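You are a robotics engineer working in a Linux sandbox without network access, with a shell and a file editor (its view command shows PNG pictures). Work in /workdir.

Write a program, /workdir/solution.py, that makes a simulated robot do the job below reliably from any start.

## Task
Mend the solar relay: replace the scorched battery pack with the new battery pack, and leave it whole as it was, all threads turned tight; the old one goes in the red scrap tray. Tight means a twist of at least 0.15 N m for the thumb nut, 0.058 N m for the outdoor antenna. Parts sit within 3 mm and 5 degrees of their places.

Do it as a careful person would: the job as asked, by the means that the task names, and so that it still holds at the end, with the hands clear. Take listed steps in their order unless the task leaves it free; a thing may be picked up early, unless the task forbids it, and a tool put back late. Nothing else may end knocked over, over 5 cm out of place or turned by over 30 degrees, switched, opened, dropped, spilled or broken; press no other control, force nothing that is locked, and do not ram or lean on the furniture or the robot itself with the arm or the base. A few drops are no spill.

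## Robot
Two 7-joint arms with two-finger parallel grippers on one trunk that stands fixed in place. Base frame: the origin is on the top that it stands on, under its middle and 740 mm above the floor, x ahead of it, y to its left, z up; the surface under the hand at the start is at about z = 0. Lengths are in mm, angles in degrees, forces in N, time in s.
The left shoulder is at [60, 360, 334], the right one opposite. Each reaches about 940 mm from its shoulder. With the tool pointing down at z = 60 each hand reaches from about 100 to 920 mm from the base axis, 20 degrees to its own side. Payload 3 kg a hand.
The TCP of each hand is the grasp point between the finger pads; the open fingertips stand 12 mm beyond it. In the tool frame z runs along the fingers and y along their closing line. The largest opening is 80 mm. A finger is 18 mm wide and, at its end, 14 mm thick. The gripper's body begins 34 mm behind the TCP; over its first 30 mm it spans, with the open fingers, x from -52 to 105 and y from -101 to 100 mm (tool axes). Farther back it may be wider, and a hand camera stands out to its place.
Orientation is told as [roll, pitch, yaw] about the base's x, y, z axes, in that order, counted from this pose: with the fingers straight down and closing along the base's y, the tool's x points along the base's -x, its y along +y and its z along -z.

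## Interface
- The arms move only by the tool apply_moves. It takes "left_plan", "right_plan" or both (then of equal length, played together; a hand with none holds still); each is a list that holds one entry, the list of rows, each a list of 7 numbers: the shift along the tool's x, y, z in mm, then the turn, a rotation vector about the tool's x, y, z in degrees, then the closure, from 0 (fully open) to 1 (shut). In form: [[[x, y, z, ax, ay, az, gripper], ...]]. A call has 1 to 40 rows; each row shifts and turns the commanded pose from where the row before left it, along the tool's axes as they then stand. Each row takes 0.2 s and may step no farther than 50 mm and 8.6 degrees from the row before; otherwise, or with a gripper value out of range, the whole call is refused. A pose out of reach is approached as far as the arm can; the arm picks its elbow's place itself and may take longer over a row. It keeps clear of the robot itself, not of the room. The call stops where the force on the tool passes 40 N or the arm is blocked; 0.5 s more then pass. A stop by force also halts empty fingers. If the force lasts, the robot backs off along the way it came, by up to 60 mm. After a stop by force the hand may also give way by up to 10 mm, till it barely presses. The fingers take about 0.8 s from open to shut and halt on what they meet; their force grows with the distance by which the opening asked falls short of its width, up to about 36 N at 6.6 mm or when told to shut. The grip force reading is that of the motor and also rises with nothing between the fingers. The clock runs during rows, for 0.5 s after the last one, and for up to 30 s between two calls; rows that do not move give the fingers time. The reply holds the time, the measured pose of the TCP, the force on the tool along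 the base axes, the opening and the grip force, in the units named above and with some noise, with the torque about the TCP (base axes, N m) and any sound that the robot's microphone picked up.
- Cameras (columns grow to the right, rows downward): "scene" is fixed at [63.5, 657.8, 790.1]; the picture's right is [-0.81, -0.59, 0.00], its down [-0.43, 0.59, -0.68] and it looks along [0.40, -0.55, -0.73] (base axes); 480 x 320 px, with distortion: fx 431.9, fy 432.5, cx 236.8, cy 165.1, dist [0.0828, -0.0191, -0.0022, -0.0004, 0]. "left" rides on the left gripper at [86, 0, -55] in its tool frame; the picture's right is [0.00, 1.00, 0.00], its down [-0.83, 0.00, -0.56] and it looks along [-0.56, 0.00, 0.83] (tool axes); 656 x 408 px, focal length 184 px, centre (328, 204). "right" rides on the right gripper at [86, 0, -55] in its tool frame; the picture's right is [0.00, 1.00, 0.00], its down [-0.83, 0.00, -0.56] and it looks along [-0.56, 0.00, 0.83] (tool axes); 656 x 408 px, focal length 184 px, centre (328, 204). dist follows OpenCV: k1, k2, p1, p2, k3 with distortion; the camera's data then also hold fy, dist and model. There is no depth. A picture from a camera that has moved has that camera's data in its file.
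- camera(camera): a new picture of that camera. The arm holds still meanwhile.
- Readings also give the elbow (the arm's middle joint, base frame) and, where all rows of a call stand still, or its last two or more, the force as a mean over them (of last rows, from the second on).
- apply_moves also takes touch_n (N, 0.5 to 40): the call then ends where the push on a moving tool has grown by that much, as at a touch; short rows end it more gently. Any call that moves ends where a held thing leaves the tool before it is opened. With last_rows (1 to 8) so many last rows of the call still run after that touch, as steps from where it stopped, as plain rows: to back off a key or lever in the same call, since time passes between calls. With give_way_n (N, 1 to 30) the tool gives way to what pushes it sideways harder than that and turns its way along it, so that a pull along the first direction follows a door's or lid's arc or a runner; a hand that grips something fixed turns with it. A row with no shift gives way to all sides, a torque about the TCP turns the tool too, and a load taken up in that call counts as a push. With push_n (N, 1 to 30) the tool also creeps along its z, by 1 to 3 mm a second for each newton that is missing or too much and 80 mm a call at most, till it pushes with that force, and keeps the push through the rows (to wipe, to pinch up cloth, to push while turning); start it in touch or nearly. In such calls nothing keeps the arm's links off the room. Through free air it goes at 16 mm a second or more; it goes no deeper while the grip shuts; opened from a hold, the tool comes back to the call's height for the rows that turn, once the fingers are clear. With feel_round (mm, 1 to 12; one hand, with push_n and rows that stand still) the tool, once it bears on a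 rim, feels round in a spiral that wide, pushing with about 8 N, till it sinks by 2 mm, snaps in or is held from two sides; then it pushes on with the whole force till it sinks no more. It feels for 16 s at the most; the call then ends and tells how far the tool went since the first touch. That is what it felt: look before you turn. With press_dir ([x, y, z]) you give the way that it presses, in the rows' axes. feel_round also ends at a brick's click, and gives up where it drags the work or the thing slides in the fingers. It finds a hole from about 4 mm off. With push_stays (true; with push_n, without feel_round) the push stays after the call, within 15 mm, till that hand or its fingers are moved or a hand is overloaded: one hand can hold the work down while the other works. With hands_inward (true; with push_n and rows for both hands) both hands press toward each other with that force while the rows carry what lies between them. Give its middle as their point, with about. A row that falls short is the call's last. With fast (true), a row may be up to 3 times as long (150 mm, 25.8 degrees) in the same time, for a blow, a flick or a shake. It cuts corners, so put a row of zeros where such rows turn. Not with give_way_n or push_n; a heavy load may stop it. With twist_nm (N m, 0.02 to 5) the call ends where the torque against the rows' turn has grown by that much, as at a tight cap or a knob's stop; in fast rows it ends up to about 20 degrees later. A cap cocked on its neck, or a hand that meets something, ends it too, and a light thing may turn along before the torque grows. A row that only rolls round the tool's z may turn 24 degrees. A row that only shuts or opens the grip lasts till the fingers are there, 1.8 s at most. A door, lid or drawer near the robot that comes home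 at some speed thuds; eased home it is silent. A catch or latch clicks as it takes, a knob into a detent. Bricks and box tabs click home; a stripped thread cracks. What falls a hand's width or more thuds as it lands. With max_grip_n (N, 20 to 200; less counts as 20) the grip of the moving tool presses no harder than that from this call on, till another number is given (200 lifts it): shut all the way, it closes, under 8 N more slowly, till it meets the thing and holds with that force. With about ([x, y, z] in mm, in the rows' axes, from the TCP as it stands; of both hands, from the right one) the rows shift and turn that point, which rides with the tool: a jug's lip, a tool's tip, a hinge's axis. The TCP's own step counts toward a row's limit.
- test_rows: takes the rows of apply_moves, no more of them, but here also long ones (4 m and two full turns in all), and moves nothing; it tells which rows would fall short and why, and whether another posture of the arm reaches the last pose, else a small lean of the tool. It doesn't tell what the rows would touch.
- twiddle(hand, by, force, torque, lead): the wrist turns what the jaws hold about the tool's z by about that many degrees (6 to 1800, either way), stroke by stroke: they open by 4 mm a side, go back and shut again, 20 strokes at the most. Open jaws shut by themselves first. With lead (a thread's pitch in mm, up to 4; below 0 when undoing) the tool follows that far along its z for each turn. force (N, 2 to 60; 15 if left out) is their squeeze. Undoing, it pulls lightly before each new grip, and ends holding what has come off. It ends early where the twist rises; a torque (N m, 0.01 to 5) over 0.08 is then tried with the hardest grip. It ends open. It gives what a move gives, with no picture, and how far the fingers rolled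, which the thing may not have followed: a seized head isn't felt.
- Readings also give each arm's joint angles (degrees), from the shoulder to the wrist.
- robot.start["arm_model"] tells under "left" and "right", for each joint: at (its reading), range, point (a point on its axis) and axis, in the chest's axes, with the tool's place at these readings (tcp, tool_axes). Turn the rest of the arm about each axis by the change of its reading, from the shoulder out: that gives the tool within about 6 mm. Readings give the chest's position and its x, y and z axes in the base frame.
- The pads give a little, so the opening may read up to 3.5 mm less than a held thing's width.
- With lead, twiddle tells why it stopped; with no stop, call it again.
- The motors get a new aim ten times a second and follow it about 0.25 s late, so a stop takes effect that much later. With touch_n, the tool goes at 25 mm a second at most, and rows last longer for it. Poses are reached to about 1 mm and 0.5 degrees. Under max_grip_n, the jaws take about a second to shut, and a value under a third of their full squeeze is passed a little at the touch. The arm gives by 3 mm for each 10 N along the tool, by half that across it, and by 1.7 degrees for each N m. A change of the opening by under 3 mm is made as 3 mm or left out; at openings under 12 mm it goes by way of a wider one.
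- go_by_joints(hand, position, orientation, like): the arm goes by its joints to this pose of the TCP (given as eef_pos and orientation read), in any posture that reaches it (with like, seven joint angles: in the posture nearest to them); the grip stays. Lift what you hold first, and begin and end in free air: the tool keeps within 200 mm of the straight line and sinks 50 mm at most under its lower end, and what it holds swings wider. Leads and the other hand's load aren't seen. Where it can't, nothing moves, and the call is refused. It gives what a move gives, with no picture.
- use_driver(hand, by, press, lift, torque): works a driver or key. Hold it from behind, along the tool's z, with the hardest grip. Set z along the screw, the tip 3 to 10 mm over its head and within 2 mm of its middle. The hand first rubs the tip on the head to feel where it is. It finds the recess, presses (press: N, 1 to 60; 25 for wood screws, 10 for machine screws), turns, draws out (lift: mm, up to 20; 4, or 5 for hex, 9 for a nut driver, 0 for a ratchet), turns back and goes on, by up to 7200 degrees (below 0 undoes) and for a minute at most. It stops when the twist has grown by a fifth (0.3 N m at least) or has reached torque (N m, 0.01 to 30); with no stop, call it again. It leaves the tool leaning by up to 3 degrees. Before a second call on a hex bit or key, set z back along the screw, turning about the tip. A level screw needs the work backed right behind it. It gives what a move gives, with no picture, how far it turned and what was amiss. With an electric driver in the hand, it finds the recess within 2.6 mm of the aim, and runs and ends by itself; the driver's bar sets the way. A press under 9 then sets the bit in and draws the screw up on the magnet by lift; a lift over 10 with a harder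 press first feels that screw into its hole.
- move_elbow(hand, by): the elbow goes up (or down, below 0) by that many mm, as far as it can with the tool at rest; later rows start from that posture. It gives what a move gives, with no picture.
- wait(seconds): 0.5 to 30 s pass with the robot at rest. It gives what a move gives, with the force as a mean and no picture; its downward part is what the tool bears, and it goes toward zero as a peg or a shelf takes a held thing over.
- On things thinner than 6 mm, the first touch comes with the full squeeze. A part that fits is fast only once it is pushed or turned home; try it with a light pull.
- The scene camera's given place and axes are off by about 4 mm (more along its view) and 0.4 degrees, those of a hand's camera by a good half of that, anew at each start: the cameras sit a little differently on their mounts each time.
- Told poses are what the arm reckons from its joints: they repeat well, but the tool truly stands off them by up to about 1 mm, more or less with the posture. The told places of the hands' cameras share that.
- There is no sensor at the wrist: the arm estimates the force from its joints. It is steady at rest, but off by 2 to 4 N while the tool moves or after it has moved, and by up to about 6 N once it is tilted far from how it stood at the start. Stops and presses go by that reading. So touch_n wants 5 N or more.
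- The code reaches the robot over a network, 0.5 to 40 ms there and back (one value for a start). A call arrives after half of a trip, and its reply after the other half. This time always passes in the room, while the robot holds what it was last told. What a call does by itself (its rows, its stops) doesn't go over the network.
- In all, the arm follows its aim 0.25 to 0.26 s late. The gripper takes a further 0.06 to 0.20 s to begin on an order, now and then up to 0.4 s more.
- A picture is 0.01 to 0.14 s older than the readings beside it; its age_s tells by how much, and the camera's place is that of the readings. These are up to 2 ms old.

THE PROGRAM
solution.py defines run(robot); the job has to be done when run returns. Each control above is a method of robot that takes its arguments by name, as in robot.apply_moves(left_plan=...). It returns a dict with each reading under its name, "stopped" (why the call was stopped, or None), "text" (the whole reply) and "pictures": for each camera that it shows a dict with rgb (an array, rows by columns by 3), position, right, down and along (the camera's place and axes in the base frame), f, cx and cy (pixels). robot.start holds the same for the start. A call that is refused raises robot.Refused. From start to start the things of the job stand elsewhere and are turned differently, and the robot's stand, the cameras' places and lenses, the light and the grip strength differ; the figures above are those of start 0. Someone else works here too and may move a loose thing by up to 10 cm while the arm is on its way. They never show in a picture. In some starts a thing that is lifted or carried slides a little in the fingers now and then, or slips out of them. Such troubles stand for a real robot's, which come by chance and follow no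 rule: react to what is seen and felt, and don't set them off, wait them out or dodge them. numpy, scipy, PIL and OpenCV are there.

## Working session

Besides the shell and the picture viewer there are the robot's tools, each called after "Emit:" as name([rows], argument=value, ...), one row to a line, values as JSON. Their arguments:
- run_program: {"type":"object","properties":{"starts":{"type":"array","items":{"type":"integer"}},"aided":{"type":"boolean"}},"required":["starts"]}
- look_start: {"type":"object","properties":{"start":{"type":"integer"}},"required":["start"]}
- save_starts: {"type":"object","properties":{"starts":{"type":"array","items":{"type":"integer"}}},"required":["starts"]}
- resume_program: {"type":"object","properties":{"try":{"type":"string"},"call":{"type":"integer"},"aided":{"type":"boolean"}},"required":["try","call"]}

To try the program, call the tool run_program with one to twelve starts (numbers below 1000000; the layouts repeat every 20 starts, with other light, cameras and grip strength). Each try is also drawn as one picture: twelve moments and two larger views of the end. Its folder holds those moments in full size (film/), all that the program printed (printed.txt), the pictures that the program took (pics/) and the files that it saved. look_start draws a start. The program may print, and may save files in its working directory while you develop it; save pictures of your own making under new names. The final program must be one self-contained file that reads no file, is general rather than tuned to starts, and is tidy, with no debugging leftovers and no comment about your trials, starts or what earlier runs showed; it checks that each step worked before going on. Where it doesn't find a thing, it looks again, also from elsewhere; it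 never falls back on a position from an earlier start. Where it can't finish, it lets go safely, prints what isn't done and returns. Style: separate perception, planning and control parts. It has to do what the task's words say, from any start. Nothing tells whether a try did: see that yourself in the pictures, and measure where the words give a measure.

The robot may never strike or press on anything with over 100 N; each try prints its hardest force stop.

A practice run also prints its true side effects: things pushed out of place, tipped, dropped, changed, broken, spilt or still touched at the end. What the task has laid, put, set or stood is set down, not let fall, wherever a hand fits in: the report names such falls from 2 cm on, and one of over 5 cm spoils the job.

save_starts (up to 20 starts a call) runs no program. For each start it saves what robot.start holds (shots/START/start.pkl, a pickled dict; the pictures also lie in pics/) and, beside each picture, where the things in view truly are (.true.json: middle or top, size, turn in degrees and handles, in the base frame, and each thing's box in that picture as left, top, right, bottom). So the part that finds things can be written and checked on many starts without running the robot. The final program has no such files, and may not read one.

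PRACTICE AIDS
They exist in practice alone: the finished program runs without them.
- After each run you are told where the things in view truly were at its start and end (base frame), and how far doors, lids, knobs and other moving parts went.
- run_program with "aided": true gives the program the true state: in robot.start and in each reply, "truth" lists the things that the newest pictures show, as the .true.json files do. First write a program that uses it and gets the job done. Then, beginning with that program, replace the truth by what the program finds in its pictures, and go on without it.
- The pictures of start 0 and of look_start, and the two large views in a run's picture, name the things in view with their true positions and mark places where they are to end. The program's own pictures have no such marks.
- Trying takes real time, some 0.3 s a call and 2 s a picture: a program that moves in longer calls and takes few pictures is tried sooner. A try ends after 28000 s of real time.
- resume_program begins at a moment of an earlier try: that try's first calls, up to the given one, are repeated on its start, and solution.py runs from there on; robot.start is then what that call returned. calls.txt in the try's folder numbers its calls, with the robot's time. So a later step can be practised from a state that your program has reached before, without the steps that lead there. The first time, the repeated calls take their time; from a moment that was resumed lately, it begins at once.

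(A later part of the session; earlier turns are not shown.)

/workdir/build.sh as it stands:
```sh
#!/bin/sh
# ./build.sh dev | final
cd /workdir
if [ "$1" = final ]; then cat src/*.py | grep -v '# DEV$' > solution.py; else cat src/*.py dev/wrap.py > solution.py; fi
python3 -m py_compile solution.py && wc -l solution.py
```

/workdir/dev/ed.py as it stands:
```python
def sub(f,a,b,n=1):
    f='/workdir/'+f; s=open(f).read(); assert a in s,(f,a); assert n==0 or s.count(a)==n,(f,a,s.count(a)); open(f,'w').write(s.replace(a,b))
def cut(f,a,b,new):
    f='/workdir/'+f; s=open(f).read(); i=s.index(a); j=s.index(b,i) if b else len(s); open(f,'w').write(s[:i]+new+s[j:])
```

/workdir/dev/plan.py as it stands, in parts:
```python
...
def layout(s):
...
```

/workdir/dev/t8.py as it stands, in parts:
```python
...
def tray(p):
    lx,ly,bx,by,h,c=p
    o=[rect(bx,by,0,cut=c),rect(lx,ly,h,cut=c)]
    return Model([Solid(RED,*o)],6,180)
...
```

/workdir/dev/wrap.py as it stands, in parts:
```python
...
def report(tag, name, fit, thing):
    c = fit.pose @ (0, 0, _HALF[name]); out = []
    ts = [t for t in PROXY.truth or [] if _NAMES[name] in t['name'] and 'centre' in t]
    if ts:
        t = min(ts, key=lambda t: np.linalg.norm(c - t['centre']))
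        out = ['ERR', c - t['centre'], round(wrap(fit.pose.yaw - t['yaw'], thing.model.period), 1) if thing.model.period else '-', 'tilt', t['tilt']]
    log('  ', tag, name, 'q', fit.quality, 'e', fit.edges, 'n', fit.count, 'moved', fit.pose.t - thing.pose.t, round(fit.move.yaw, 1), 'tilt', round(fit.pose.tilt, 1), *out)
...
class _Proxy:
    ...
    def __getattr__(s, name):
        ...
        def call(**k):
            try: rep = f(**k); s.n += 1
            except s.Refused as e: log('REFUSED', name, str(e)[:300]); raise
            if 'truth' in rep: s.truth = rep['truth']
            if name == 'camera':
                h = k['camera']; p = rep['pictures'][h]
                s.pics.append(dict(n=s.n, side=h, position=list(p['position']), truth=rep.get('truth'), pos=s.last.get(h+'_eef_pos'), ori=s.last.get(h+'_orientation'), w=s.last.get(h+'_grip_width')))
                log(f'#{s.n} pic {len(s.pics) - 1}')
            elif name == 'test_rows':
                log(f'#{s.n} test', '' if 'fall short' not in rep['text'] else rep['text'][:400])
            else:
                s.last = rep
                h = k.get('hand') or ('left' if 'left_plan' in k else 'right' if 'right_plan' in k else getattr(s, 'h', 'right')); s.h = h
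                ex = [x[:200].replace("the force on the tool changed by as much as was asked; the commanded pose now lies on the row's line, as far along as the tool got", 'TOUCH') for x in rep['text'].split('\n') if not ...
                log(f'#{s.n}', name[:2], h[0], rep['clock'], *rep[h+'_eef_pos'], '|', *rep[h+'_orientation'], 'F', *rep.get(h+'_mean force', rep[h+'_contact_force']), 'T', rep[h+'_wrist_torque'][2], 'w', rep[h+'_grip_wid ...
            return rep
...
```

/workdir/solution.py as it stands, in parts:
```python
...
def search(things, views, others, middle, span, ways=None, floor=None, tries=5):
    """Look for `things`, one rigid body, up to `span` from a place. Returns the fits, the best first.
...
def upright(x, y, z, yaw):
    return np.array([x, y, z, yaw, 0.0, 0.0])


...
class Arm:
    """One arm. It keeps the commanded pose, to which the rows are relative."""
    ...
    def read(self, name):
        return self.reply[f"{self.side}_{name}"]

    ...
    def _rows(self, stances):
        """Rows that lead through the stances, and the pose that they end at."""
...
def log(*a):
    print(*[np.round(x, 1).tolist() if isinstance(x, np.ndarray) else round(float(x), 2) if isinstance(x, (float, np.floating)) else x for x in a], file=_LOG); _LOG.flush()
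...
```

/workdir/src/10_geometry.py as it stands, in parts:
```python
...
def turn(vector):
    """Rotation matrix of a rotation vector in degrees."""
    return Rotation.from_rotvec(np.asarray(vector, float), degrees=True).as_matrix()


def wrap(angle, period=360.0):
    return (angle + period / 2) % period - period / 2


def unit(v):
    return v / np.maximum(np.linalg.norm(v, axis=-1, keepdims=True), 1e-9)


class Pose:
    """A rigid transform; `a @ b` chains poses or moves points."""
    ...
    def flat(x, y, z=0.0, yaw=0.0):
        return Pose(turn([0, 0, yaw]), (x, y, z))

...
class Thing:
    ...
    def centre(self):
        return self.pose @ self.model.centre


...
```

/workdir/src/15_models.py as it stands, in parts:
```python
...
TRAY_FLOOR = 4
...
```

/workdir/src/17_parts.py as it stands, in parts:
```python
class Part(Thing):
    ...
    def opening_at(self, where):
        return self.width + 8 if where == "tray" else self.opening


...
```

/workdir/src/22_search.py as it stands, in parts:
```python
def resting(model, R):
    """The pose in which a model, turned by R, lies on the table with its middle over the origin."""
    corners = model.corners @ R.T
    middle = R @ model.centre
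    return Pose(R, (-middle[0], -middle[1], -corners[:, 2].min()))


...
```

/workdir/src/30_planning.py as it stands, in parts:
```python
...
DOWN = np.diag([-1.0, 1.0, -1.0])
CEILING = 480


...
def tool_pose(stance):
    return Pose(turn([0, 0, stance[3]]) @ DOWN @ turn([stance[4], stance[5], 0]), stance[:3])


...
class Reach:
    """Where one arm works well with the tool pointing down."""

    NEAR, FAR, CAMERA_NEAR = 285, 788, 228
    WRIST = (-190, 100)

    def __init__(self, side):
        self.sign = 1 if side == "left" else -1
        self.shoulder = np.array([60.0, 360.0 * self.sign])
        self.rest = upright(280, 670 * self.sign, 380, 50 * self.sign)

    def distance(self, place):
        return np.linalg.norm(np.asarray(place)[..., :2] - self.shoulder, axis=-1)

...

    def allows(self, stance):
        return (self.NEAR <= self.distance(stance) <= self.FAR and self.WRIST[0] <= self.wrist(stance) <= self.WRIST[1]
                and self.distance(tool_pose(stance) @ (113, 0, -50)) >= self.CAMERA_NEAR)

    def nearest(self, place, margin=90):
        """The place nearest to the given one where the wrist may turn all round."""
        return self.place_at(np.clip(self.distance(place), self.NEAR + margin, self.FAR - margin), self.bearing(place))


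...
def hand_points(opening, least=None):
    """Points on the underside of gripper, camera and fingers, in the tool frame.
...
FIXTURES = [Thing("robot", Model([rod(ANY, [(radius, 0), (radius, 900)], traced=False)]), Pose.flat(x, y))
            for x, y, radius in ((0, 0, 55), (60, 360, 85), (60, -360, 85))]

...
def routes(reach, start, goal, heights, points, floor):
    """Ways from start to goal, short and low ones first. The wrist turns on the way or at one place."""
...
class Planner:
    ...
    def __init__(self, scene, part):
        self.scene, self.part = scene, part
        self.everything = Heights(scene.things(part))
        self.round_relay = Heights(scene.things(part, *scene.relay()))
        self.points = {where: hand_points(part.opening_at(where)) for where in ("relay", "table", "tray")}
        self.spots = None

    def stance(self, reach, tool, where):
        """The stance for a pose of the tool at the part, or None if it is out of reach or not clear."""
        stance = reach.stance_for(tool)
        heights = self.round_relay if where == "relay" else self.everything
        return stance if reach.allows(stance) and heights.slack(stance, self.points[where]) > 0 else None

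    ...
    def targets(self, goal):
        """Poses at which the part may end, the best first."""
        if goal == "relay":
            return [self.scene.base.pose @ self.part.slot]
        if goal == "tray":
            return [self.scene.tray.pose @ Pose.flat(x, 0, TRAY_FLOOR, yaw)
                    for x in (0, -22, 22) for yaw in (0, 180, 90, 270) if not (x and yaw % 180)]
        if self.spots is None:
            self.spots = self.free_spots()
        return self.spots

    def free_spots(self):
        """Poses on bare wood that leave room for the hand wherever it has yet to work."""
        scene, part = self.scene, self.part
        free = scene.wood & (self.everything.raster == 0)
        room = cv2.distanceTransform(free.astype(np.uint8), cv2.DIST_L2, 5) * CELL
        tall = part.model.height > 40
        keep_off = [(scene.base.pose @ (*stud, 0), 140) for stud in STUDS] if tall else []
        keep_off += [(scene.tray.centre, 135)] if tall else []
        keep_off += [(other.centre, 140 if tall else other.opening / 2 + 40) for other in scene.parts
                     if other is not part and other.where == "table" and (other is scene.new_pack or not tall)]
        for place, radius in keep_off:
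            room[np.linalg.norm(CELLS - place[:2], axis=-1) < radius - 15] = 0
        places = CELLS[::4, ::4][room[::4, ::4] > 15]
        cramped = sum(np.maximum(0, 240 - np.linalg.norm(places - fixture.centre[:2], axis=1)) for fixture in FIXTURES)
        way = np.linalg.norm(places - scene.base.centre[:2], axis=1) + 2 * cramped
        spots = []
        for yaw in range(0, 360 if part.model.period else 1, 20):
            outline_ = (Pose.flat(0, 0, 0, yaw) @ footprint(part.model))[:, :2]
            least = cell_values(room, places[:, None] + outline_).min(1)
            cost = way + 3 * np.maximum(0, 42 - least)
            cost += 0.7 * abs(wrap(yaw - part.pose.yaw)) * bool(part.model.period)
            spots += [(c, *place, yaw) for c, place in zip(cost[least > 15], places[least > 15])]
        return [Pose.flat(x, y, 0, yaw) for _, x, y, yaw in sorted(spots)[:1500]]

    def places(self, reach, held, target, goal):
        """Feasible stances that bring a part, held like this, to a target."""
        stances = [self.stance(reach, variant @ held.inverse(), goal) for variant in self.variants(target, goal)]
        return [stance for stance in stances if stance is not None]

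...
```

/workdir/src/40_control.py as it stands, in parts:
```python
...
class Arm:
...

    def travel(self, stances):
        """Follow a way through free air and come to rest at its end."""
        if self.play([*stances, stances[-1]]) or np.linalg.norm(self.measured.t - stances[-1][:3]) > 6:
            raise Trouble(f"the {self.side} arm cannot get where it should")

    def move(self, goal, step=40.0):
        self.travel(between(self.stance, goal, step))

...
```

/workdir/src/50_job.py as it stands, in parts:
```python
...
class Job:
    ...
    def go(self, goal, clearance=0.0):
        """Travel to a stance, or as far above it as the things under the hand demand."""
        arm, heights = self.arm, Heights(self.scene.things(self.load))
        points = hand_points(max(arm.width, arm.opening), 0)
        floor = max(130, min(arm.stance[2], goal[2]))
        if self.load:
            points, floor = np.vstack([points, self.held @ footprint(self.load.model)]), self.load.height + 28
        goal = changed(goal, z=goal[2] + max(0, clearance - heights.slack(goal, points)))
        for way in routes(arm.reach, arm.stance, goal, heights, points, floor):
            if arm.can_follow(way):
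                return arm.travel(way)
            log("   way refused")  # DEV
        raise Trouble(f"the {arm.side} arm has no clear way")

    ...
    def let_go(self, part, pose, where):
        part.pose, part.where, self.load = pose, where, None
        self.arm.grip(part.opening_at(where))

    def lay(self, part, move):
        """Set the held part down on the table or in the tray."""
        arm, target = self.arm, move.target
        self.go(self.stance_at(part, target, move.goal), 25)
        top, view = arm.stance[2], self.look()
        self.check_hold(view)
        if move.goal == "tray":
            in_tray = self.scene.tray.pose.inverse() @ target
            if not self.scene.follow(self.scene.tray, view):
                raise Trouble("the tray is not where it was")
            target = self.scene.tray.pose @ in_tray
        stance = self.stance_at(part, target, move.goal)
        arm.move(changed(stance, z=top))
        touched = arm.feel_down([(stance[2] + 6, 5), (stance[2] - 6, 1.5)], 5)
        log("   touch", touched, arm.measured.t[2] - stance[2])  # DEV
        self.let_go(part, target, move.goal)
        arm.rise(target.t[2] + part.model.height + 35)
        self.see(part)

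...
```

```bash
cd /workdir && cat > /tmp/x.py <<'EOF'

import re
def run(robot):
    a=Arm(robot,'right'); a.opening=0; b=Arm(robot,'left')
    log(b.stance,b.read('elbow'),b.read('joint angles'),a.read('elbow'),a.read('joint angles'))
    def T(way):
        t=robot.test_rows(right_plan=[a._rows(way)[0]])['text']
        if 'fall short' not in t: return 'ok'
        n=int(re.search(r'row (\d+)',t).group(1)); return [np.round(way[n-1]).tolist(),t[20:170]]
    for n in (9,18,38):
        for g in (upright(300,292,100,10),upright(300,292,134,10),upright(300,292,71,10),upright(300,400,134,10),upright(300,400,134,70),upright(340,400,134,10)):
            log(n,g[:4],T(list(np.linspace(a.stance,g,n+1)[1:])))
EOF
./build.sh dev; cat /tmp/x.py >> solution.py
```

```text
1613 solution.py
```

Emit:
resume_program(try="runs/026_start15", call=174)

```text
start 15: the program ran to its end; ended at 289 s after 18 calls; force stops 0; side effects: re cover is still touched; picture: runs/029_start15/film.png
truly, at the start (base frame, mm): relay base middle [319.0, 29.0, 38.0], turned -82.0 degrees; solar cover middle [319.0, 29.0, 47.0], turned -82.0 degrees; new battery pack middle [445.0, 34.0, 10.0], turned 46.0 degrees; thumb nut middle [312.0, 73.0, 75.0], turned -82.0 degrees; thumb nut middle [325.0, -14.0, 75.0], turned -82.0 degrees; outdoor antenna middle [334.0, 102.0, 115.0], turned -82.0 degrees; red scrap tray top [533.0, -307.0, 4.0], turned -121.0 degrees; leaflet middle [610.0, 44.0, 133.0], turned -92.0 degrees; red scrap tray middle [533.0, -307.0, 12.0], turned -121.0 degrees
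truly, at the end (base frame, mm): relay base middle [319.0, 30.0, 38.0], turned -81.0 degrees; radio board middle [319.0, 30.0, 54.0], turned -81.0 degrees; solar cover middle [319.0, 30.0, 125.0], turned -81.0 degrees; new battery pack middle [445.0, 34.0, 10.0], turned 46.0 degrees; thumb nut middle [331.0, -125.0, 8.0], turned 145.0 degrees; outdoor antenna middle [220.0, -108.0, 48.0], turned 118.0 degrees; scorched battery pack middle [319.0, 30.0, 20.0], turned -81.0 degrees; red scrap tray top [533.0, -307.0, 4.0], turned -121.0 degrees; leaflet middle [610.0, 44.0, 133.0], turned -92.0 degrees; red scrap tray middle [533.0, -307.0, 12.0], turned -121.0 degrees
```

```bash
cd /workdir && cat runs/029*/log.txt | cut -c1-210
```

```text
[280.2, 670.3, 379.9, 49.9, 0.3, -0.1] [-64.0, 338.0, 636.2] [-25.9, -35.2, -24.6, 142.1, -14.4, 71.0, 8.2] [-54.0, -165.8, 570.0] [-38.2, -39.9, 96.5, 139.1, 55.0, 51.2, 9.6]
9 [300.0, 292.0, 100.0, 10.0] [[302.0, 263.0, 107.0, 10.0, 0.0, 0.0], 'l short: row 8, 9 (row 8: the arm would meet the other arm; short by 10.0 mm and 0.0 degrees; another posture of the arm reaches the last p
9 [300.0, 292.0, 134.0, 10.0] [[302.0, 263.0, 137.0, 10.0, 0.0, 0.0], 'l short: row 8, 9 (row 8: the arm would meet the other arm; short by 9.0 mm and 0.0 degrees; another posture of the arm reaches the last po
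9 [300.0, 292.0, 71.0, 10.0] [[300.0, 292.0, 71.0, 10.0, 0.0, 0.0], 'l short: row 9 (row 9: the arm would meet the other arm; short by 19.0 mm and 0.0 degrees; another posture of the arm reaches the last pose)'
9 [300.0, 400.0, 134.0, 10.0] [[307.0, 276.0, 142.0, 10.0, 0.0, 0.0], 'l short: row 6, 7, 8, 9 (row 6: the arm would meet the other arm; short by 21.0 mm and 0.0 degrees; no clear posture reaches the last pose 
9 [300.0, 400.0, 134.0, 70.0] [[307.0, 276.0, 142.0, 50.0, 0.0, 0.0], 'l short: row 6, 7, 8, 9 (row 6: the arm would meet the other arm; short by 21.0 mm and 3.0 degrees; another posture of the arm reaches the 
9 [340.0, 400.0, 134.0, 10.0] [[340.0, 400.0, 134.0, 10.0, 0.0, 0.0], 'l short: row 9 (row 9: joint 3 at its end (1 is at the shoulder); short by 3.0 mm and 0.0 degrees; no clear posture reaches the last pose f
18 [300.0, 292.0, 100.0, 10.0] [[302.0, 263.0, 107.0, 10.0, 0.0, 0.0], 'l short: row 16, 17, 18 (row 16: the arm would meet the other arm; short by 7.0 mm and 0.0 degrees; another posture of the arm reaches the
18 [300.0, 292.0, 134.0, 10.0] [[302.0, 263.0, 137.0, 10.0, 0.0, 0.0], 'l short: row 16, 17, 18 (row 16: the arm would meet the other arm; short by 15.0 mm and 0.0 degrees; another posture of the arm reaches th
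18 [300.0, 292.0, 71.0, 10.0] [[300.0, 292.0, 71.0, 10.0, 0.0, 0.0], 'l short: row 18 (row 18: the arm would meet the other arm; short by 14.0 mm and 0.0 degrees; another posture of the arm reaches the last pos
18 [300.0, 400.0, 134.0, 10.0] [[307.0, 276.0, 142.0, 10.0, 0.0, 0.0], 'l short: row 12, 13, 14, 15, 16, 17, 18 (row 12: the arm would meet the other arm; short by 21.0 mm and 0.0 degrees; no clear posture reac
18 [300.0, 400.0, 134.0, 70.0] [[307.0, 276.0, 142.0, 50.0, 0.0, 0.0], 'l short: row 12, 13, 14, 15, 16, 17, 18 (row 12: the arm would meet the other arm; short by 18.0 mm and 3.0 degrees; another posture of th
18 [340.0, 400.0, 134.0, 10.0] ok
38 [300.0, 292.0, 100.0, 10.0] [[302.0, 264.0, 106.0, 10.0, 0.0, 0.0], 'l short: row 34, 35, 36, 37, 38 (row 34: the arm would meet the other arm; short by 5.0 mm and 0.0 degrees; another posture of the arm rea
38 [300.0, 292.0, 134.0, 10.0] [[303.0, 257.0, 137.0, 10.0, 0.0, 0.0], 'l short: row 33, 34, 35, 36, 37, 38 (row 33: the arm would meet the other arm; short by 7.0 mm and 0.0 degrees; another posture of the arm
38 [300.0, 292.0, 71.0, 10.0] [[301.0, 285.0, 73.0, 10.0, 0.0, 0.0], 'l short: row 37, 38 (row 37: the arm would meet the other arm; short by 7.0 mm and 0.0 degrees; another posture of the arm reaches the last 
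38 [300.0, 400.0, 134.0, 10.0] [[307.0, 264.0, 143.0, 10.0, 0.0, 0.0], 'l short: row 24, 25, 26, 27, 28, 29, 30, 31, 32, 33, 34, 35, 36, 37, 38 (row 24: the arm would meet the other arm; short by 10.0 mm and 0.
38 [300.0, 400.0, 134.0, 70.0] [[307.0, 264.0, 143.0, 47.0, 0.0, 0.0], 'l short: row 24, 25, 26, 27, 28, 29, 30, 31, 32, 33, 34, 35, 36, 38 (row 24: the arm would meet the other arm; short by 9.0 mm and 1.0 deg
38 [340.0, 400.0, 134.0, 10.0] [[340.0, 400.0, 134.0, 10.0, 0.0, 0.0], 'l short: row 38 (row 38: joint 3 at its end (1 is at the shoulder); short by 3.0 mm and 0.0 degrees; no clear posture reaches the last pos
```

```bash
cd /workdir && cat > /tmp/y.py <<'EOF'
__name__='x'
exec(open('dev/plan.py').read())
for s in range(20):
    sc=layout(s); L,R=Reach('left'),Reach('right')
    print(s,*[f'{t.name} {t.centre[:2]} L{L.distance(t.centre):.0f} R{R.distance(t.centre):.0f}' for t in (sc.base,sc.tray,sc.new_pack)])
EOF
python3 /tmp/y.py
```

```text
0 relay [373.  83.] L418 R542 tray [ 397. -251.] L698 R354 new pack [346. 286.] L295 R706
1 relay [227. 111.] L300 R500 tray [ 351. -181.] L614 R342 new pack [385.  22.] L469 R502
2 relay [278.  56.] L374 R470 tray [ 330. -200.] L622 R314 new pack [282. 228.] L258 R629
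3 relay [186. 128.] L264 R504 tray [320. -94.] L523 R372 new pack [329. 118.] L362 R548
4 relay [176.  68.] L314 R443 tray [511. -96.] L641 R523 new pack [321. 172.] L322 R593
5 relay [333. 184.] L325 R609 tray [ 332. -108.] L541 R371 new pack [520. 317.] L462 R818
6 relay [336.  65.] L404 R507 tray [ 367. -178.] L619 R357 new pack [445. 211.] L413 R689
7 relay [ 262. -135.] L535 R302 tray [ 227. -377.] L756 R168 new pack [338. 163.] L341 R592
8 relay [386. 166.] L379 R619 tray [ 362. -110.] L559 R392 new pack [303. 365.] L243 R765
9 relay [ 209. -123.] L505 R280 tray [ 378. -341.] L770 R319 new pack [197. 105.] L289 R485
10 relay [390. -62.] L536 R445 tray [ 408. -223.] L679 R374 new pack [344. 131.] L365 R567
11 relay [349.  88.] L397 R533 tray [ 408. -233.] L688 R370 new pack [430. 301.] L375 R758
12 relay [280.  54.] L377 R469 tray [ 445. -264.] L733 R397 new pack [361. 225.] L330 R658
13 relay [279.  93.] L345 R503 tray [ 341. -278.] L697 R293 new pack [290. 276.] L245 R676
14 relay [365.  67.] L423 R525 tray [ 324. -364.] L771 R264 new pack [432. 249.] L388 R714
15 relay [319.  29.] L420 R467 tray [ 533. -307.] L818 R476 new pack [445.  34.] L504 R551
16 relay [380. -44.] L515 R450 tray [ 387. -317.] L752 R330 new pack [400. 130.] L410 R596
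17 relay [230.  84.] L324 R475 tray [ 313. -301.] L708 R260 new pack [349. 268.] L303 R691
18 relay [256. 120.] L310 R518 tray [ 330. -200.] L622 R314 new pack [419. 260.] L373 R716
19 relay [284. -34.] L453 R396 tray [ 480. -237.] L730 R438 new pack [147.  80.] L293 R449
```

```bash
cd /workdir && grep -B9 -A8 LOST runs/026_start1/log.txt | cut -c1-330; grep -h -A1 "held" runs/026_start{1,7,15}/log.txt | grep -v '^--' | paste - - | sed 's/  */ /g' | cut -c1-170
```

```text
  other way 0.46
   follow new pack q 0.82 e 0.97 n 142 moved [-0.0, 0.0, 0.0] -0.1 tilt 0.0 ERR [0.5, -0.1, 0.0] -0.3 tilt 0
#266 ap r 390.9 385.5 21.7 68.7 | -0.1 0.1 89.7 F -1.6 1.7 1.2 T 0.03 w 53.5 J -17
#267 ap r 393.4 385.3 22.4 23.3 | -0.1 0.1 89.7 F -0.1 0.2 0.9 T 0.08 w 53.5 J -12 touch=7
#268 pic 51
  other way 0.45
   follow new pack q 0.79 e 0.93 n 142 moved [-0.2, 0.3, -0.0] 0.0 tilt 0.0 ERR [0.2, 0.2, -0.0] -0.3 tilt 0
#269 ap r 395.2 385.3 22.3 23.3 | -0.1 0.1 89.7 F -0.12 0.17 0.88 T 0.07 w 37.4 J -12
#271 ap r 396.9 264.7 96.9 77.8 | -0.5 -0.1 70.1 F 0.7 -0.1 0.5 T -0.09 w 0.0 J 16 stopped in row 6 (right hand): the held thing left the tool; the commanded pose is now the measured one
LOST new pack
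#272 ap r 398.0 264.2 97.1 77.9 | -0.4 0.0 70.2 F -0.42 -0.05 0.08 T -0.07 w 53.2 J 16
#273 ap r 400.1 264.5 96.3 200.4 | -0.4 0.0 70.2 F -1.8 0.9 0.1 T -0.05 w 53.2 J 0
#275 ap r 402.1 264.8 96.2 219.7 | 0.0 -0.3 110.9 F -2.9 1.4 0.5 T -0.08 w 53.2 J -44
#276 pic 52
  other way 0.02
  weak new pack 0.03
   follow new pack q 0.8 e 0.94 n 123 moved [70.0, -18.3, -0.0] 0.6 tilt 0.0 ERR [-0.0, -0.4, -0.0] -0.4 tilt 0
TROUBLE there is no way to move the new pack
 held antenna q 0.94 e 1.0 n 37 moved [0.1, -0.1, -0.0] -0.0 tilt 0.2 ERR [0.0, -0.4, 0.5] - tilt 0	 in hand [0.0, -0.1, 71.0] [0.1, 0.0, 0.0]
 held thumb nut q 0.89 e 1.0 n 22 moved [-0.0, 0.0, -0.5] -0.0 tilt 0.1 ERR [-0.1, 0.6, 0.1] - tilt 0	 in hand [-0.1, 0.0, 15.0] [0.1, 0.0, 0.2]
 held thumb nut q 0.73 e 1.0 n 22 moved [-0.1, -0.0, -0.3] -0.0 tilt 0.3 ERR [0.2, -0.0, 0.2] - tilt 0	 in hand [-0.1, -0.0, 14.8] [0.0, -0.1, 0.1]
 held cover q 0.91 e 0.94 n 180 moved [0.4, 0.0, 0.1] -0.1 tilt 0.3 ERR [0.3, 0.7, 0.2] -0.1 tilt 0	 in hand [0.4, -0.0, 70.9] [-89.8, 0.0, -0.3]
 held board q 0.92 e 0.96 n 81 moved [-0.0, -0.0, 0.3] -0.0 tilt 0.4 ERR [0.7, 0.3, -0.2] 0.2 tilt 0	 in hand [0.0, -0.0, 15.0] [-179.9, -0.1, 0.1]
 held sleeve q 0.58 e 0.82 n 22 moved [-0.1, -0.2, 0.3] 0.0 tilt 0.0 ERR [-0.2, -0.2, -0.6] - tilt 0	 in hand [0.1, 0.1, 14.2] [0.1, 0.0, 0.2]
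 held sleeve q 0.67 e 0.81 n 21 moved [-0.0, -0.0, 0.1] 0.0 tilt 0.3 ERR [-0.4, -0.1, 0.0] - tilt 0	 in hand [0.0, 0.0, 14.4] [0.1, 0.1, 0.1]
 held clamp q 0.78 e 0.81 n 63 moved [0.1, -0.4, 0.2] 0.1 tilt 0.1 ERR [0.4, -0.5, 0.4] -0.2 tilt 0	 in hand [0.4, -0.0, 17.1] [179.9, -0.1, 0.1]
 held old pack q 0.62 e 0.87 n 53 moved [-0.9, -1.4, 1.2] 0.1 tilt 1.7 ERR [-0.2, -0.3, 0.8] 0.1 tilt 0	 in hand [1.7, -0.1, 22.3] [-180.0, -0.0, -1.4]
#271 ap r 396.9 264.7 96.9 77.8 | -0.5 -0.1 70.1 F 0.7 -0.1 0.5 T -0.09 w 0.0 J 16 stopped in row 6 (right hand): the held thing left the tool; the commanded pose is now 
 held antenna q 0.95 e 1.0 n 41 moved [-0.2, 0.1, -0.2] -0.0 tilt 0.1 ERR [-0.1, 0.2, 0.4] - tilt 0	 in hand [-0.0, -0.2, 71.2] [-0.0, -0.2, -0.1]
 held thumb nut q 0.59 e 0.77 n 22 moved [-0.0, 0.1, -0.1] -0.0 tilt 0.1 ERR [-0.1, 0.0, -0.5] - tilt 0	 in hand [-0.1, -0.0, 14.6] [-0.1, -0.0, 0.0]
 weak held thumb nut 0.48	 held thumb nut q 0.54 e 0.95 n 22 moved [-1.4, -1.5, -1.7] -0.0 tilt 1.4 ERR [-1.4, -1.0, -0.9] - tilt 0
 in hand [-2.0, 0.1, 16.2] [-0.1, 0.1, 1.4]	 held cover q 0.72 e 0.77 n 184 moved [0.0, 0.1, 0.0] -0.0 tilt 0.2 ERR [-0.6, -0.1, 0.4] 0.1 tilt 0
 in hand [0.0, -0.1, 71.0] [-90.0, -0.1, -0.2]	 held board q 0.87 e 0.95 n 81 moved [0.3, 0.4, 0.2] -0.2 tilt 0.1 ERR [-0.3, 0.9, -0.2] -0.1 tilt 0
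 in hand [0.5, -0.1, 15.1] [0.1, 0.2, -0.1]	 held sleeve q 0.56 e 0.71 n 17 moved [-0.1, -0.0, -0.3] 0.0 tilt 0.1 ERR [-0.9, -0.0, -0.4] - tilt 0
 in hand [-0.1, 0.1, 14.8] [-0.0, -0.0, 0.1]	 held sleeve q 0.68 e 0.76 n 21 moved [-0.1, 0.2, -0.2] -0.0 tilt 0.3 ERR [-0.3, 0.0, 0.2] - tilt 0
 in hand [0.1, 0.1, 14.7] [-0.1, 0.0, 0.2]	 held clamp q 0.79 e 0.84 n 62 moved [0.1, 0.1, 0.5] 0.2 tilt 0.4 ERR [0.8, 0.8, 0.3] 0.2 tilt 0
 in hand [0.2, 0.1, 16.8] [-0.3, 0.1, 0.1]	 held antenna q 0.92 e 1.0 n 36 moved [-0.4, 0.2, -1.9] -0.0 tilt 0.1 ERR [-0.6, -0.6, -0.3] - tilt 0
 in hand [-0.2, 0.2, 72.9] [0.1, 0.0, 0.0]	 weak held thumb nut 0.44
 held thumb nut q 0.45 e 0.96 n 23 moved [-1.1, -0.2, -0.4] 0.0 tilt 1.7 ERR [-0.5, -0.4, -0.1] - tilt 0	 in hand [-1.1, 0.2, 14.9] [-0.0, 0.3, 1.3]
 weak held thumb nut 0.45	 held thumb nut q 0.45 e 0.57 n 23 moved [0.1, 1.2, -0.5] -0.1 tilt 1.6 ERR [0.8, 1.0, -0.9] - tilt 0
 in hand [-1.2, 0.1, 15.0] [0.1, 0.0, 1.7]	
```

```bash
cd /workdir && cat > /tmp/e6.py <<'EOF'
exec(open('dev/ed.py').read())
P='src/30_planning.py'
sub(P,"    NEAR, FAR, CAMERA_NEAR = 285, 788, 228\n","    NEAR, FAR, CAMERA_NEAR, OTHER_NEAR = 285, 788, 228, 226\n")
cut(P,"    def allows(","    def nearest(",'''    def allows(self, stance):
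        wrist, camera = tool_pose(stance) @ [(0, 0, -215), (113, 0, -50)]
        return (self.NEAR <= self.distance(wrist) <= self.FAR and self.WRIST[0] <= self.wrist(stance) <= self.WRIST[1]
                and self.distance(camera) >= self.CAMERA_NEAR and self.distance(wrist * (1, -1, 1)) >= self.OTHER_NEAR)

''')
sub(P,"(60, 360, 85), (60, -360, 85)","(60, 360, 100), (60, -360, 100)")
cut(P,'''            return [self.scene.tray.pose @ Pose.flat(x, 0''','        if self.spots is None','''            return [self.scene.tray.pose @ Pose.flat(x, 0, TRAY_FLOOR, yaw) @ resting(self.part.model, turn([0, lean, 0]))
                    for lean in (0, 16, -16) for x in (0, -22, 22) for yaw in (0, 180, 90, 270) if not (x and yaw % 180)]
''')
sub(P,'''        self.points = {where: hand_points(part.opening_at(where)) for where in ("relay", "table", "tray")}''','''        self.points = {where: hand_points(part.opening_at(where)) for where in ("relay", "table", "tray")}''')
sub('src/17_parts.py','self.width + 8 if where == "tray" else self.opening','min(self.opening, self.width + 8) if where == "tray" else self.opening')
C='src/40_control.py'
sub(C,"    def travel(self",'''    def raise_elbow(self):
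        """Turning the wrist lets the elbow wander sideways, toward the other arm; bring it back up."""
        way, elbow = unit(self.stance[:2] - self.reach.shoulder), self.read("elbow")[:2] - self.reach.shoulder
        if abs(way[0] * elbow[1] - way[1] * elbow[0]) > 110:
            self.reply = self.robot.move_elbow(hand=self.side, by=200)

    def travel(self''')
J='src/50_job.py'
sub(J,"        for way in routes(","        arm.raise_elbow()\n        for way in routes(")
sub(J,"        self.let_go(part, target, move.goal)\n","        self.let_go(part, Pose.flat(*target.t[:2], TRAY_FLOOR * (move.goal == \"tray\"), target.yaw), move.goal)\n")
sub('dev/wrap.py',"'J', round(rep[h+'_joint angles'][6]),","'J', round(rep[h+'_joint angles'][2]), round(rep[h+'_joint angles'][6]),")
sub('dev/wrap.py',"'tilt', t['tilt']]","'tilt', t['tilt']]")
EOF
python3 /tmp/e6.py; ./build.sh dev;  python3 dev/plan.py | cut -c1-150
```

```text
1621 solution.py
0 right sw284 133 sw284 139 sw284 140 276 155 113 151 191 3.1s
1 right sw284 162 sw284 130 sw284 160 260 187 99 121 217 3.1s
2 right sw284 132 sw284 141 sw284 160 278 150 83 111 253 3.1s
3 right NONE(antenna,table) sw284 119 NONE(thumb nut,table) 255 216 82 NONE(sleeve,table) 186 2.2s
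4 right sw284 134 sw108 140 sw284 156 270 210 149 220 219 2.7s
5 right sw284 138 sw284 144 sw284 149 207 204 156 87 146 [new pack>table helper] 3.0s
6 right sw284 134 sw284 133 sw284 141 261 195 88 116 234 [new pack>table main] 3.0s
7 left sw284 129 sw284 150 sw284 156 258 189 119 154 122 2.7s
8 right sw284 134 sw284 141 sw284 157 215 249 133 146 174 [new pack>table main] 3.2s
9 left sw284 134 sw284 140 sw284 156 256 190 127 93 180 [new pack>table main] 3.0s
10 left sw284 169 sw284 116 sw284 128 223 174 133 138 235 2.6s
11 right sw284 129 sw284 113 sw284 123 221 163 119 149 199 2.6s
12 right sw284 140 sw284 121 sw284 150 335 188 158 149 236 2.7s
13 right sw284 135 sw284 139 sw284 156 293 115 135 154 204 2.8s
14 left sw284 143 sw284 113 sw284 138 225 196 117 106 151 2.8s
15 right sw284 169 sw284 139 sw284 152 274 177 101 83 190 [new pack>table main] 3.0s
16 left sw284 136 sw284 148 sw284 158 218 148 107 107 209 2.7s
17 right sw284 144 sw284 114 sw284 150 209 199 84 89 146 [old pack>table main] [old pack>tray helper] 3.0s
18 right sw284 136 sw284 148 sw284 158 NONE(cover,table) 267 178 181 212 2.7s
19 right sw284 160 sw284 156 sw284 157 280 239 112 112 110 2.6s
```

```bash
cd /workdir && cat > /tmp/e7.py <<'EOF'
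exec(open('dev/ed.py').read())
P='src/30_planning.py'
cut(P,"    def allows(","    def nearest(",'''    def allows(self, stance):
        wrist, camera = tool_pose(stance) @ [WRIST_IN_TOOL, (113, 0, -50)]
        return (self.NEAR <= self.distance(wrist) <= self.FAR and self.WRIST[0] <= self.wrist(stance) <= self.WRIST[1]
                and self.distance(camera) >= self.CAMERA_NEAR)

    def is_roomy(self, stance):
        """Whether the wrist keeps well off the other arm's shoulder."""
        return self.distance(tool_pose(stance) @ WRIST_IN_TOOL * (1, -1, 1)) >= self.OTHER_NEAR

''')
sub(P,"CEILING = 480\n","WRIST_IN_TOOL = (0, 0, -215)\nCEILING = 480\n")
sub(P,"        return [stance for stance in stances if stance is not None]","        return [stance for stance in stances if stance is not None and (goal == \"relay\" or reach.is_roomy(stance))]")
sub(P,"            self.spots = self.free_spots()\n","            self.spots = self.free_spots(15) + self.free_spots(50)\n")
sub(P,"def free_spots(self):","def free_spots(self, ease):")
sub(P,"< radius - 15] = 0","< radius - ease] = 0")
sub(P,"[:1500]]","[:1200]]")
EOF
python3 /tmp/e7.py; ./build.sh dev;  python3 dev/plan.py | cut -c1-150 | egrep '^(3|18|7) '
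```

```text
1626 solution.py
3 right sw108 164 sw284 147 sw284 151 280 237 90 140 213 3.2s
7 left sw284 129 sw284 150 sw284 156 258 189 119 154 122 3.2s
18 right sw284 136 sw284 148 sw284 158 272 202 129 162 203 3.3s
```

Emit:
run_program(starts=[3,7,15,4,9,18], aided=true)

```text
start 3: the program ran to its end; ended at 490 s after 357 calls; force stops 0; side effects: re sleeve is still touched; picture: runs/030_start3/film.png
truly, at the start (base frame, mm): relay base middle [186.0, 128.0, 38.0], turned -72.0 degrees; solar cover middle [186.0, 128.0, 47.0], turned -72.0 degrees; new battery pack middle [329.0, 118.0, 10.0], turned -13.0 degrees; thumb nut middle [173.0, 170.0, 75.0], turned -72.0 degrees; thumb nut middle [199.0, 86.0, 75.0], turned -72.0 degrees; outdoor antenna middle [189.0, 202.0, 115.0], turned -72.0 degrees; red scrap tray top [320.0, -94.0, 4.0], turned -58.0 degrees; leaflet middle [576.0, 55.0, 133.0], turned -91.0 degrees; red scrap tray middle [320.0, -94.0, 12.0], turned -58.0 degrees
truly, at the end (base frame, mm): relay base middle [186.0, 126.0, 38.0], turned -72.0 degrees; battery clamp middle [186.0, 126.0, 38.0], turned -72.0 degrees; short sleeve middle [174.0, 167.0, 99.0], turned -88.0 degrees; short sleeve middle [268.0, 164.0, 7.0], turned 30.0 degrees; radio board middle [397.0, 4.0, 6.0], turned -60.0 degrees; solar cover middle [349.0, 356.0, 37.0], turned -60.0 degrees; new battery pack middle [186.0, 126.0, 20.0], turned -72.0 degrees; thumb nut middle [300.0, 36.0, 8.0], turned 178.0 degrees; thumb nut middle [316.0, 196.0, 8.0], turned -126.0 degrees; outdoor antenna middle [284.0, 260.0, 48.0], turned 109.0 degrees; scorched battery pack middle [319.0, -93.0, 14.0], turned -58.0 degrees; red scrap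 tray top [320.0, -94.0, 4.0], turned -58.0 degrees; red scrap tray middle [320.0, -94.0, 12.0], turned -58.0 degrees; leaflet middle [576.0, 55.0, 133.0], turned -91.0 degrees
Not done: the sleeve does not go in.

start 7: the program ran to its end; ended at 336 s after 214 calls; force stops 1, the hardest at 40 N; side effects: re sleeve is still touched; picture: runs/030_start7/film.png
truly, at the start (base frame, mm): relay base middle [262.0, -135.0, 38.0], turned -112.0 degrees; solar cover middle [262.0, -135.0, 47.0], turned -112.0 degrees; new battery pack middle [338.0, 163.0, 10.0], turned 31.0 degrees; thumb nut middle [279.0, -94.0, 75.0], turned -112.0 degrees; thumb nut middle [246.0, -176.0, 75.0], turned -112.0 degrees; outdoor antenna middle [312.0, -80.0, 115.0], turned -112.0 degrees; red scrap tray top [227.0, -377.0, 4.0], turned -103.0 degrees; leaflet middle [559.0, -13.0, 133.0], turned -90.0 degrees; red scrap tray middle [227.0, -377.0, 12.0], turned -103.0 degrees
truly, at the end (base frame, mm): relay base middle [261.0, -135.0, 38.0], turned -112.0 degrees; battery clamp middle [261.0, -135.0, 38.0], turned -112.0 degrees; short sleeve middle [380.0, -121.0, 33.0], turned -115.0 degrees; radio board middle [236.0, 52.0, 6.0], turned -140.0 degrees; solar cover middle [413.0, -332.0, 37.0], turned -100.0 degrees; new battery pack middle [338.0, 163.0, 10.0], turned 31.0 degrees; thumb nut middle [332.0, 4.0, 8.0], turned 118.0 degrees; thumb nut middle [333.0, -270.0, 8.0], turned 18.0 degrees; outdoor antenna middle [431.0, -189.0, 20.0], turned 83.0 degrees; scorched battery pack middle [261.0, -135.0, 20.0], turned -112.0 degrees; leaflet middle [559.0, -13.0, 133.0], turned -89.0 degrees; red scrap tray middle [227.0, -377.0, 12.0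], turned -103.0 degrees
Not done: the left arm cannot get where it should.

start 15: the program ran to its end; ended at 300 s after 181 calls; force stops 0; side effects: none; picture: runs/030_start15/film.png
truly, at the start (base frame, mm): relay base middle [319.0, 29.0, 38.0], turned -82.0 degrees; solar cover middle [319.0, 29.0, 47.0], turned -82.0 degrees; new battery pack middle [445.0, 34.0, 10.0], turned 46.0 degrees; thumb nut middle [312.0, 73.0, 75.0], turned -82.0 degrees; thumb nut middle [325.0, -14.0, 75.0], turned -82.0 degrees; outdoor antenna middle [334.0, 102.0, 115.0], turned -82.0 degrees; red scrap tray top [533.0, -307.0, 4.0], turned -121.0 degrees; leaflet middle [610.0, 44.0, 133.0], turned -92.0 degrees; red scrap tray middle [533.0, -307.0, 12.0], turned -121.0 degrees
truly, at the end (base frame, mm): relay base middle [318.0, 30.0, 38.0], turned -80.0 degrees; solar cover middle [318.0, 30.0, 47.0], turned -80.0 degrees; new battery pack middle [445.0, 34.0, 10.0], turned 46.0 degrees; thumb nut middle [332.0, -124.0, 8.0], turned 147.0 degrees; thumb nut middle [414.0, 134.0, 8.0], turned -109.0 degrees; outdoor antenna middle [220.0, -108.0, 48.0], turned 117.0 degrees; red scrap tray top [533.0, -307.0, 4.0], turned -121.0 degrees; leaflet middle [610.0, 44.0, 133.0], turned -92.0 degrees
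Not done: there is no way to move the board.

start 4: the program ran to its end; ended at 719 s after 453 calls; force stops 0; side effects: none; picture: runs/030_start4/film.png
truly, at the start (base frame, mm): relay base middle [176.0, 68.0, 38.0], turned -122.0 degrees; solar cover middle [176.0, 68.0, 47.0], turned -122.0 degrees; new battery pack middle [321.0, 172.0, 10.0], turned -113.0 degrees; thumb nut middle [200.0, 105.0, 75.0], turned -122.0 degrees; thumb nut middle [153.0, 31.0, 75.0], turned -122.0 degrees; outdoor antenna middle [235.0, 114.0, 115.0], turned -122.0 degrees; red scrap tray top [511.0, -96.0, 4.0], turned -84.0 degrees; leaflet middle [620.0, 232.0, 133.0], turned -90.0 degrees; red scrap tray middle [511.0, -96.0, 12.0], turned -84.0 degrees
truly, at the end (base frame, mm): relay base middle [185.0, 67.0, 38.0], turned -111.0 degrees; solar cover middle [185.0, 67.0, 47.0], turned -111.0 degrees; new battery pack middle [185.0, 67.0, 20.0], turned -111.0 degrees; thumb nut middle [201.0, 108.0, 75.0], turned 159.0 degrees; thumb nut middle [316.0, 68.0, 8.0], turned 152.0 degrees; red scrap tray top [511.0, -96.0, 4.0], turned -84.0 degrees; red scrap tray middle [511.0, -96.0, 12.0], turned -84.0 degrees; leaflet middle [620.0, 232.0, 133.0], turned -90.0 degrees
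Not done: there is no way to move the thumb nut.

start 9: the program ran to its end; ended at 421 s after 292 calls; force stops 0; side effects: none; picture: runs/030_start9/film.png
truly, at the start (base frame, mm): relay base middle [209.0, -123.0, 38.0], turned -123.0 degrees; solar cover middle [209.0, -123.0, 47.0], turned -123.0 degrees; new battery pack middle [197.0, 105.0, 10.0], turned 70.0 degrees; thumb nut middle [233.0, -86.0, 75.0], turned -123.0 degrees; thumb nut middle [185.0, -160.0, 75.0], turned -123.0 degrees; outdoor antenna middle [269.0, -78.0, 115.0], turned -123.0 degrees; red scrap tray top [378.0, -341.0, 4.0], turned -84.0 degrees; leaflet middle [588.0, 48.0, 133.0], turned -90.0 degrees; red scrap tray middle [378.0, -341.0, 12.0], turned -84.0 degrees
truly, at the end (base frame, mm): relay base middle [208.0, -122.0, 38.0], turned -123.0 degrees; battery clamp middle [477.0, -268.0, 8.0], turned -80.0 degrees; short sleeve middle [237.0, 20.0, 7.0], turned -119.0 degrees; short sleeve middle [269.0, -236.0, 7.0], turned 0.0 degrees; radio board middle [413.0, -156.0, 6.0], turned -120.0 degrees; solar cover middle [397.0, 36.0, 37.0], turned -80.0 degrees; new battery pack middle [197.0, 105.0, 10.0], turned 70.0 degrees; thumb nut middle [302.0, 5.0, 8.0], turned 115.0 degrees; thumb nut middle [351.0, -108.0, 8.0], turned 88.0 degrees; outdoor antenna middle [317.0, -204.0, 48.0], turned 65.0 degrees; scorched battery pack middle [378.0, -343.0, 14.0], turned -84.0 degrees; red scrap tray top [378.0, -341.0, 4.0], turned -84.0 degrees; leaflet middle [588.0, 48.0, 133.0], turned -90.0 degrees
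Not done: the left arm has no clear way.

start 18: the program ran to its end; ended at 345 s after 227 calls; force stops 0; side effects: re sleeve is still touched; picture: runs/030_start18/film.png
truly, at the start (base frame, mm): relay base middle [256.0, 120.0, 38.0], turned -137.0 degrees; solar cover middle [256.0, 120.0, 47.0], turned -137.0 degrees; new battery pack middle [419.0, 260.0, 10.0], turned -118.0 degrees; thumb nut middle [288.0, 150.0, 75.0], turned -137.0 degrees; thumb nut middle [224.0, 90.0, 75.0], turned -137.0 degrees; outdoor antenna middle [325.0, 149.0, 115.0], turned -137.0 degrees; red scrap tray top [291.0, -341.0, 4.0], turned -60.0 degrees; leaflet middle [553.0, -23.0, 133.0], turned -102.0 degrees
truly, at the end (base frame, mm): relay base middle [256.0, 120.0, 38.0], turned -134.0 degrees; battery clamp middle [256.0, 120.0, 38.0], turned -134.0 degrees; short sleeve middle [284.0, 20.0, 31.0], turned -45.0 degrees; short sleeve middle [380.0, 84.0, 7.0], turned -75.0 degrees; radio board middle [332.0, 324.0, 6.0], turned -140.0 degrees; solar cover middle [268.0, -140.0, 37.0], turned -160.0 degrees; new battery pack middle [419.0, 260.0, 10.0], turned -118.0 degrees; thumb nut middle [413.0, 149.0, 8.0], turned -141.0 degrees; thumb nut middle [268.0, -29.0, 8.0], turned 88.0 degrees; outdoor antenna middle [348.0, 21.0, 48.0], turned 43.0 degrees; scorched battery pack middle [256.0, 120.0, 20.0], turned -134.0 degrees; leaflet middle [553.0, -23.0, 133.0], turned -102.0 degrees; red scrap tray middle [291.0, -341.0, 12.0], turned -60.0 degrees
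Not done: no place for what is held.
```

```bash
cd /workdir && for s in 3 7 15 18; do echo == $s; grep -v '^#' runs/030_start$s/log.txt | tail -13 | cut -c1-140;  done; echo; grep '^#' runs/030_start7/log.txt | tail -4 | cut -c1-250;  grep -h '^#.* mo ' runs/030_start*/log.txt | head -5 | cut -c1-200
```

```text
== 3
   held sleeve q 0.64 e 0.76 n 21 moved [-0.0, 0.0, -0.0] -0.0 tilt 0.1 ERR [-0.5, 3.9, -4.2] - tilt 5
   in hand [-3.3, -0.2, 18.5] [0.4, 0.6, -5.2]
   follow relay q 0.85 e 0.93 n 362 moved [0.2, -0.2, -0.0] 0.0 tilt 0.0 ERR [0.6, 0.3, -0.0] -0.2 tilt 0
   touch True 36.6 [-0.1, 0.9, 36.6]
   held sleeve q 0.62 e 0.76 n 21 moved [0.0, 0.0, -0.0] -0.0 tilt 0.1 ERR [-1.0, 4.4, -3.4] - tilt 6
   in hand [-3.3, -0.3, 18.5] [0.5, 0.6, -5.2]
   follow relay q 0.85 e 0.92 n 360 moved [-0.1, -0.1, -0.0] -0.0 tilt 0.0 ERR [0.6, 0.2, -0.0] -0.2 tilt 0
   touch True 37.69 [-0.2, -0.2, 37.7]
   held sleeve q 0.63 e 0.76 n 21 moved [-0.0, 0.1, -0.0] -0.0 tilt 0.1 ERR [-0.8, 4.4, -4.1] - tilt 6
   in hand [-3.4, -0.2, 18.5] [0.6, 0.6, -5.1]
   follow relay q 0.83 e 0.9 n 363 moved [-0.0, 0.1, 0.0] 0.0 tilt 0.0 ERR [0.6, 0.3, 0.0] -0.2 tilt 0
   touch True 27.07 [-0.1, 1.0, 27.1]
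TROUBLE the sleeve does not go in
== 7
   follow relay q 0.83 e 0.92 n 385 moved [0.9, -0.4, 0.0] -0.2 tilt 0.0 ERR [0.3, 0.4, 0.0] 0.4 tilt 0
   follow relay q 0.81 e 0.9 n 306 moved [0.2, -0.1, 0.0] 0.1 tilt 0.0 ERR [0.5, 0.3, 0.0] 0.4 tilt 0
   held board q 0.82 e 0.9 n 80 moved [0.9, 0.1, 1.1] -0.1 tilt 0.3 ERR [0.5, 0.2, 0.6] -0.0 tilt 0
   in hand [0.7, 0.5, 14.2] [0.1, -0.0, 0.0]
   touch True 0.61
   follow board q 0.85 e 0.97 n 150 moved [-0.7, -0.6, 0.0] 0.1 tilt 0.0 ERR [-0.7, -0.6, 0.0] 0.1 tilt 0
===== 6 sleeve table call 202 t 318
   follow relay q 0.82 e 0.86 n 399 moved [-0.4, 0.0, 0.0] -0.1 tilt 0.0 ERR [0.1, 0.3, 0.0] 0.3 tilt 0
   follow relay q 0.75 e 0.81 n 335 moved [0.3, -0.1, 0.0] 0.0 tilt 0.0 ERR [0.4, 0.2, 0.0] 0.4 tilt 0
  weak held sleeve 0.51
   held sleeve q 0.77 e 0.94 n 17 moved [-2.8, 2.3, -3.3] 0.1 tilt 5.3 ERR [-3.3, 3.0, -3.9] - tilt 0
   in hand [-3.6, 0.4, 17.8] [-0.1, -0.1, -5.4]
TROUBLE the left arm cannot get where it should
== 15
   held thumb nut q 0.7 e 0.86 n 22 moved [-0.1, -0.0, -0.7] -0.0 tilt 0.3 ERR [0.4, -0.6, -0.3] - tilt 0
   in hand [0.0, 0.1, 15.2] [-0.0, -0.1, 0.2]
   touch True 0.11
  weak thumb nut 0.5
   follow thumb nut q 0.52 e 0.7 n 37 moved [0.2, -0.1, 0.0] 27.7 tilt 0.0 ERR [0.2, -0.1, 0.0] - tilt 0
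===== 4 cover table call 168 t 285
   follow cover q 0.83 e 0.87 n 206 moved [-0.7, 0.7, 0.0] 0.1 tilt 0.0 ERR [0.4, -0.3, 0.5] -0.4 tilt 0
   follow cover q 0.62 e 0.67 n 171 moved [0.2, -0.4, 0.0] 0.1 tilt 0.0 ERR [0.6, -0.8, 0.5] -0.3 tilt 0
LOST cover
  weak cover 0.33
   follow cover q 0.33 e 0.37 n 184 moved [0.9, 2.9, 0.0] -0.1 tilt 0.0 ERR [1.1, 2.7, -9.5] 0.4 tilt 0
===== 5 board table call 181 t 300
TROUBLE there is no way to move the board
== 18
   follow relay q 0.73 e 0.79 n 418 moved [-0.0, 0.1, -0.0] 0.0 tilt 0.0 ERR [0.6, 0.0, -0.0] -0.3 tilt 0
   follow relay q 0.66 e 0.73 n 289 moved [-0.1, -0.5, -0.0] -0.0 tilt 0.0 ERR [0.5, -0.5, -0.0] -0.3 tilt 0
   held sleeve q 0.69 e 0.9 n 21 moved [-0.1, -0.1, 0.2] 0.0 tilt 0.2 ERR [-0.2, 0.0, 0.3] - tilt 0
   in hand [0.0, 0.1, 14.3] [-0.1, 0.0, 0.1]
   touch True -0.16
   follow sleeve q 0.75 e 0.86 n 42 moved [-0.1, -0.3, 0.0] -40.4 tilt 0.0 ERR [-0.1, -0.3, 0.0] - tilt 0
===== 7 sleeve table call 216 t 332
   follow relay q 0.81 e 0.87 n 373 moved [-0.4, 0.1, -0.0] -0.0 tilt 0.0 ERR [0.1, -0.4, -0.0] -0.3 tilt 0
   follow relay q 0.83 e 0.9 n 325 moved [-0.2, 0.2, -0.0] 0.0 tilt 0.0 ERR [-0.1, -0.1, -0.0] -0.3 tilt 0
   held sleeve q 0.71 e 0.88 n 16 moved [-0.3, -0.3, -0.4] -0.0 tilt 0.1 ERR [-0.4, -0.5, -0.1] - tilt 0
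   in hand [0.1, 0.4, 14.9] [-0.1, -0.0, 0.1]
RETRY sleeve
TROUBLE no place for what is held

#211 test 
#212 ap l 332.4 380.0 -123.8 39.9 | -0.1 -0.1 135.0 F -0.8 -0.5 -1.0 T 0.04 w 15.3 J 30 -144
#213 pic 36
#214 ap l 336.2 380.1 -120.3 40.7 | 0.0 -4.0 -114.9 F -0.4 0.7 -1.2 T -0.03 w 15.1 J 13 -54 stops so far: 1, the hardest at 40 N stopped in row 16 (left hand): the force on the tool passed its limit at 40 N (the readings are from after the stop); the
#61 mo r 91.3 219.8 -108.0 130.9 | -0.1 0.3 104.8 F 0.6 -2.0 0.6 T -0.1 w 21.4 J 36 -65 by=200 right hand out of reach, approached as far as the arm can: row 1
#115 mo r 190.4 414.4 132.9 51.1 | 0.1 1.1 -179.9 F 2.0 -1.4 0.9 T -0.13 w 32.1 J 9 -117 by=200 right hand out of reach, approached as far as the arm can: row 1
#159 mo r 263.6 286.8 151.3 102.7 | -0.2 -0.2 78.2 F 0.3 0.1 0.3 T -0.19 w 23.9 J 28 3 by=200 right hand out of reach, approached as far as the arm can: row 1
#168 mo r 276.8 411.5 148.5 51.2 | 0.0 0.1 -149.9 F -0.6 -0.5 0.0 T -0.03 w 32.0 J 14 -144 by=200 right hand out of reach, approached as far as the arm can: row 1
#244 mo r 355.2 267.6 163.4 49.0 | -0.2 -0.1 -149.8 F -1.0 2.0 -0.4 T -0.09 w 28.2 J 18 -128 by=200 right hand out of reach, approached as far as the arm can: row 1
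```

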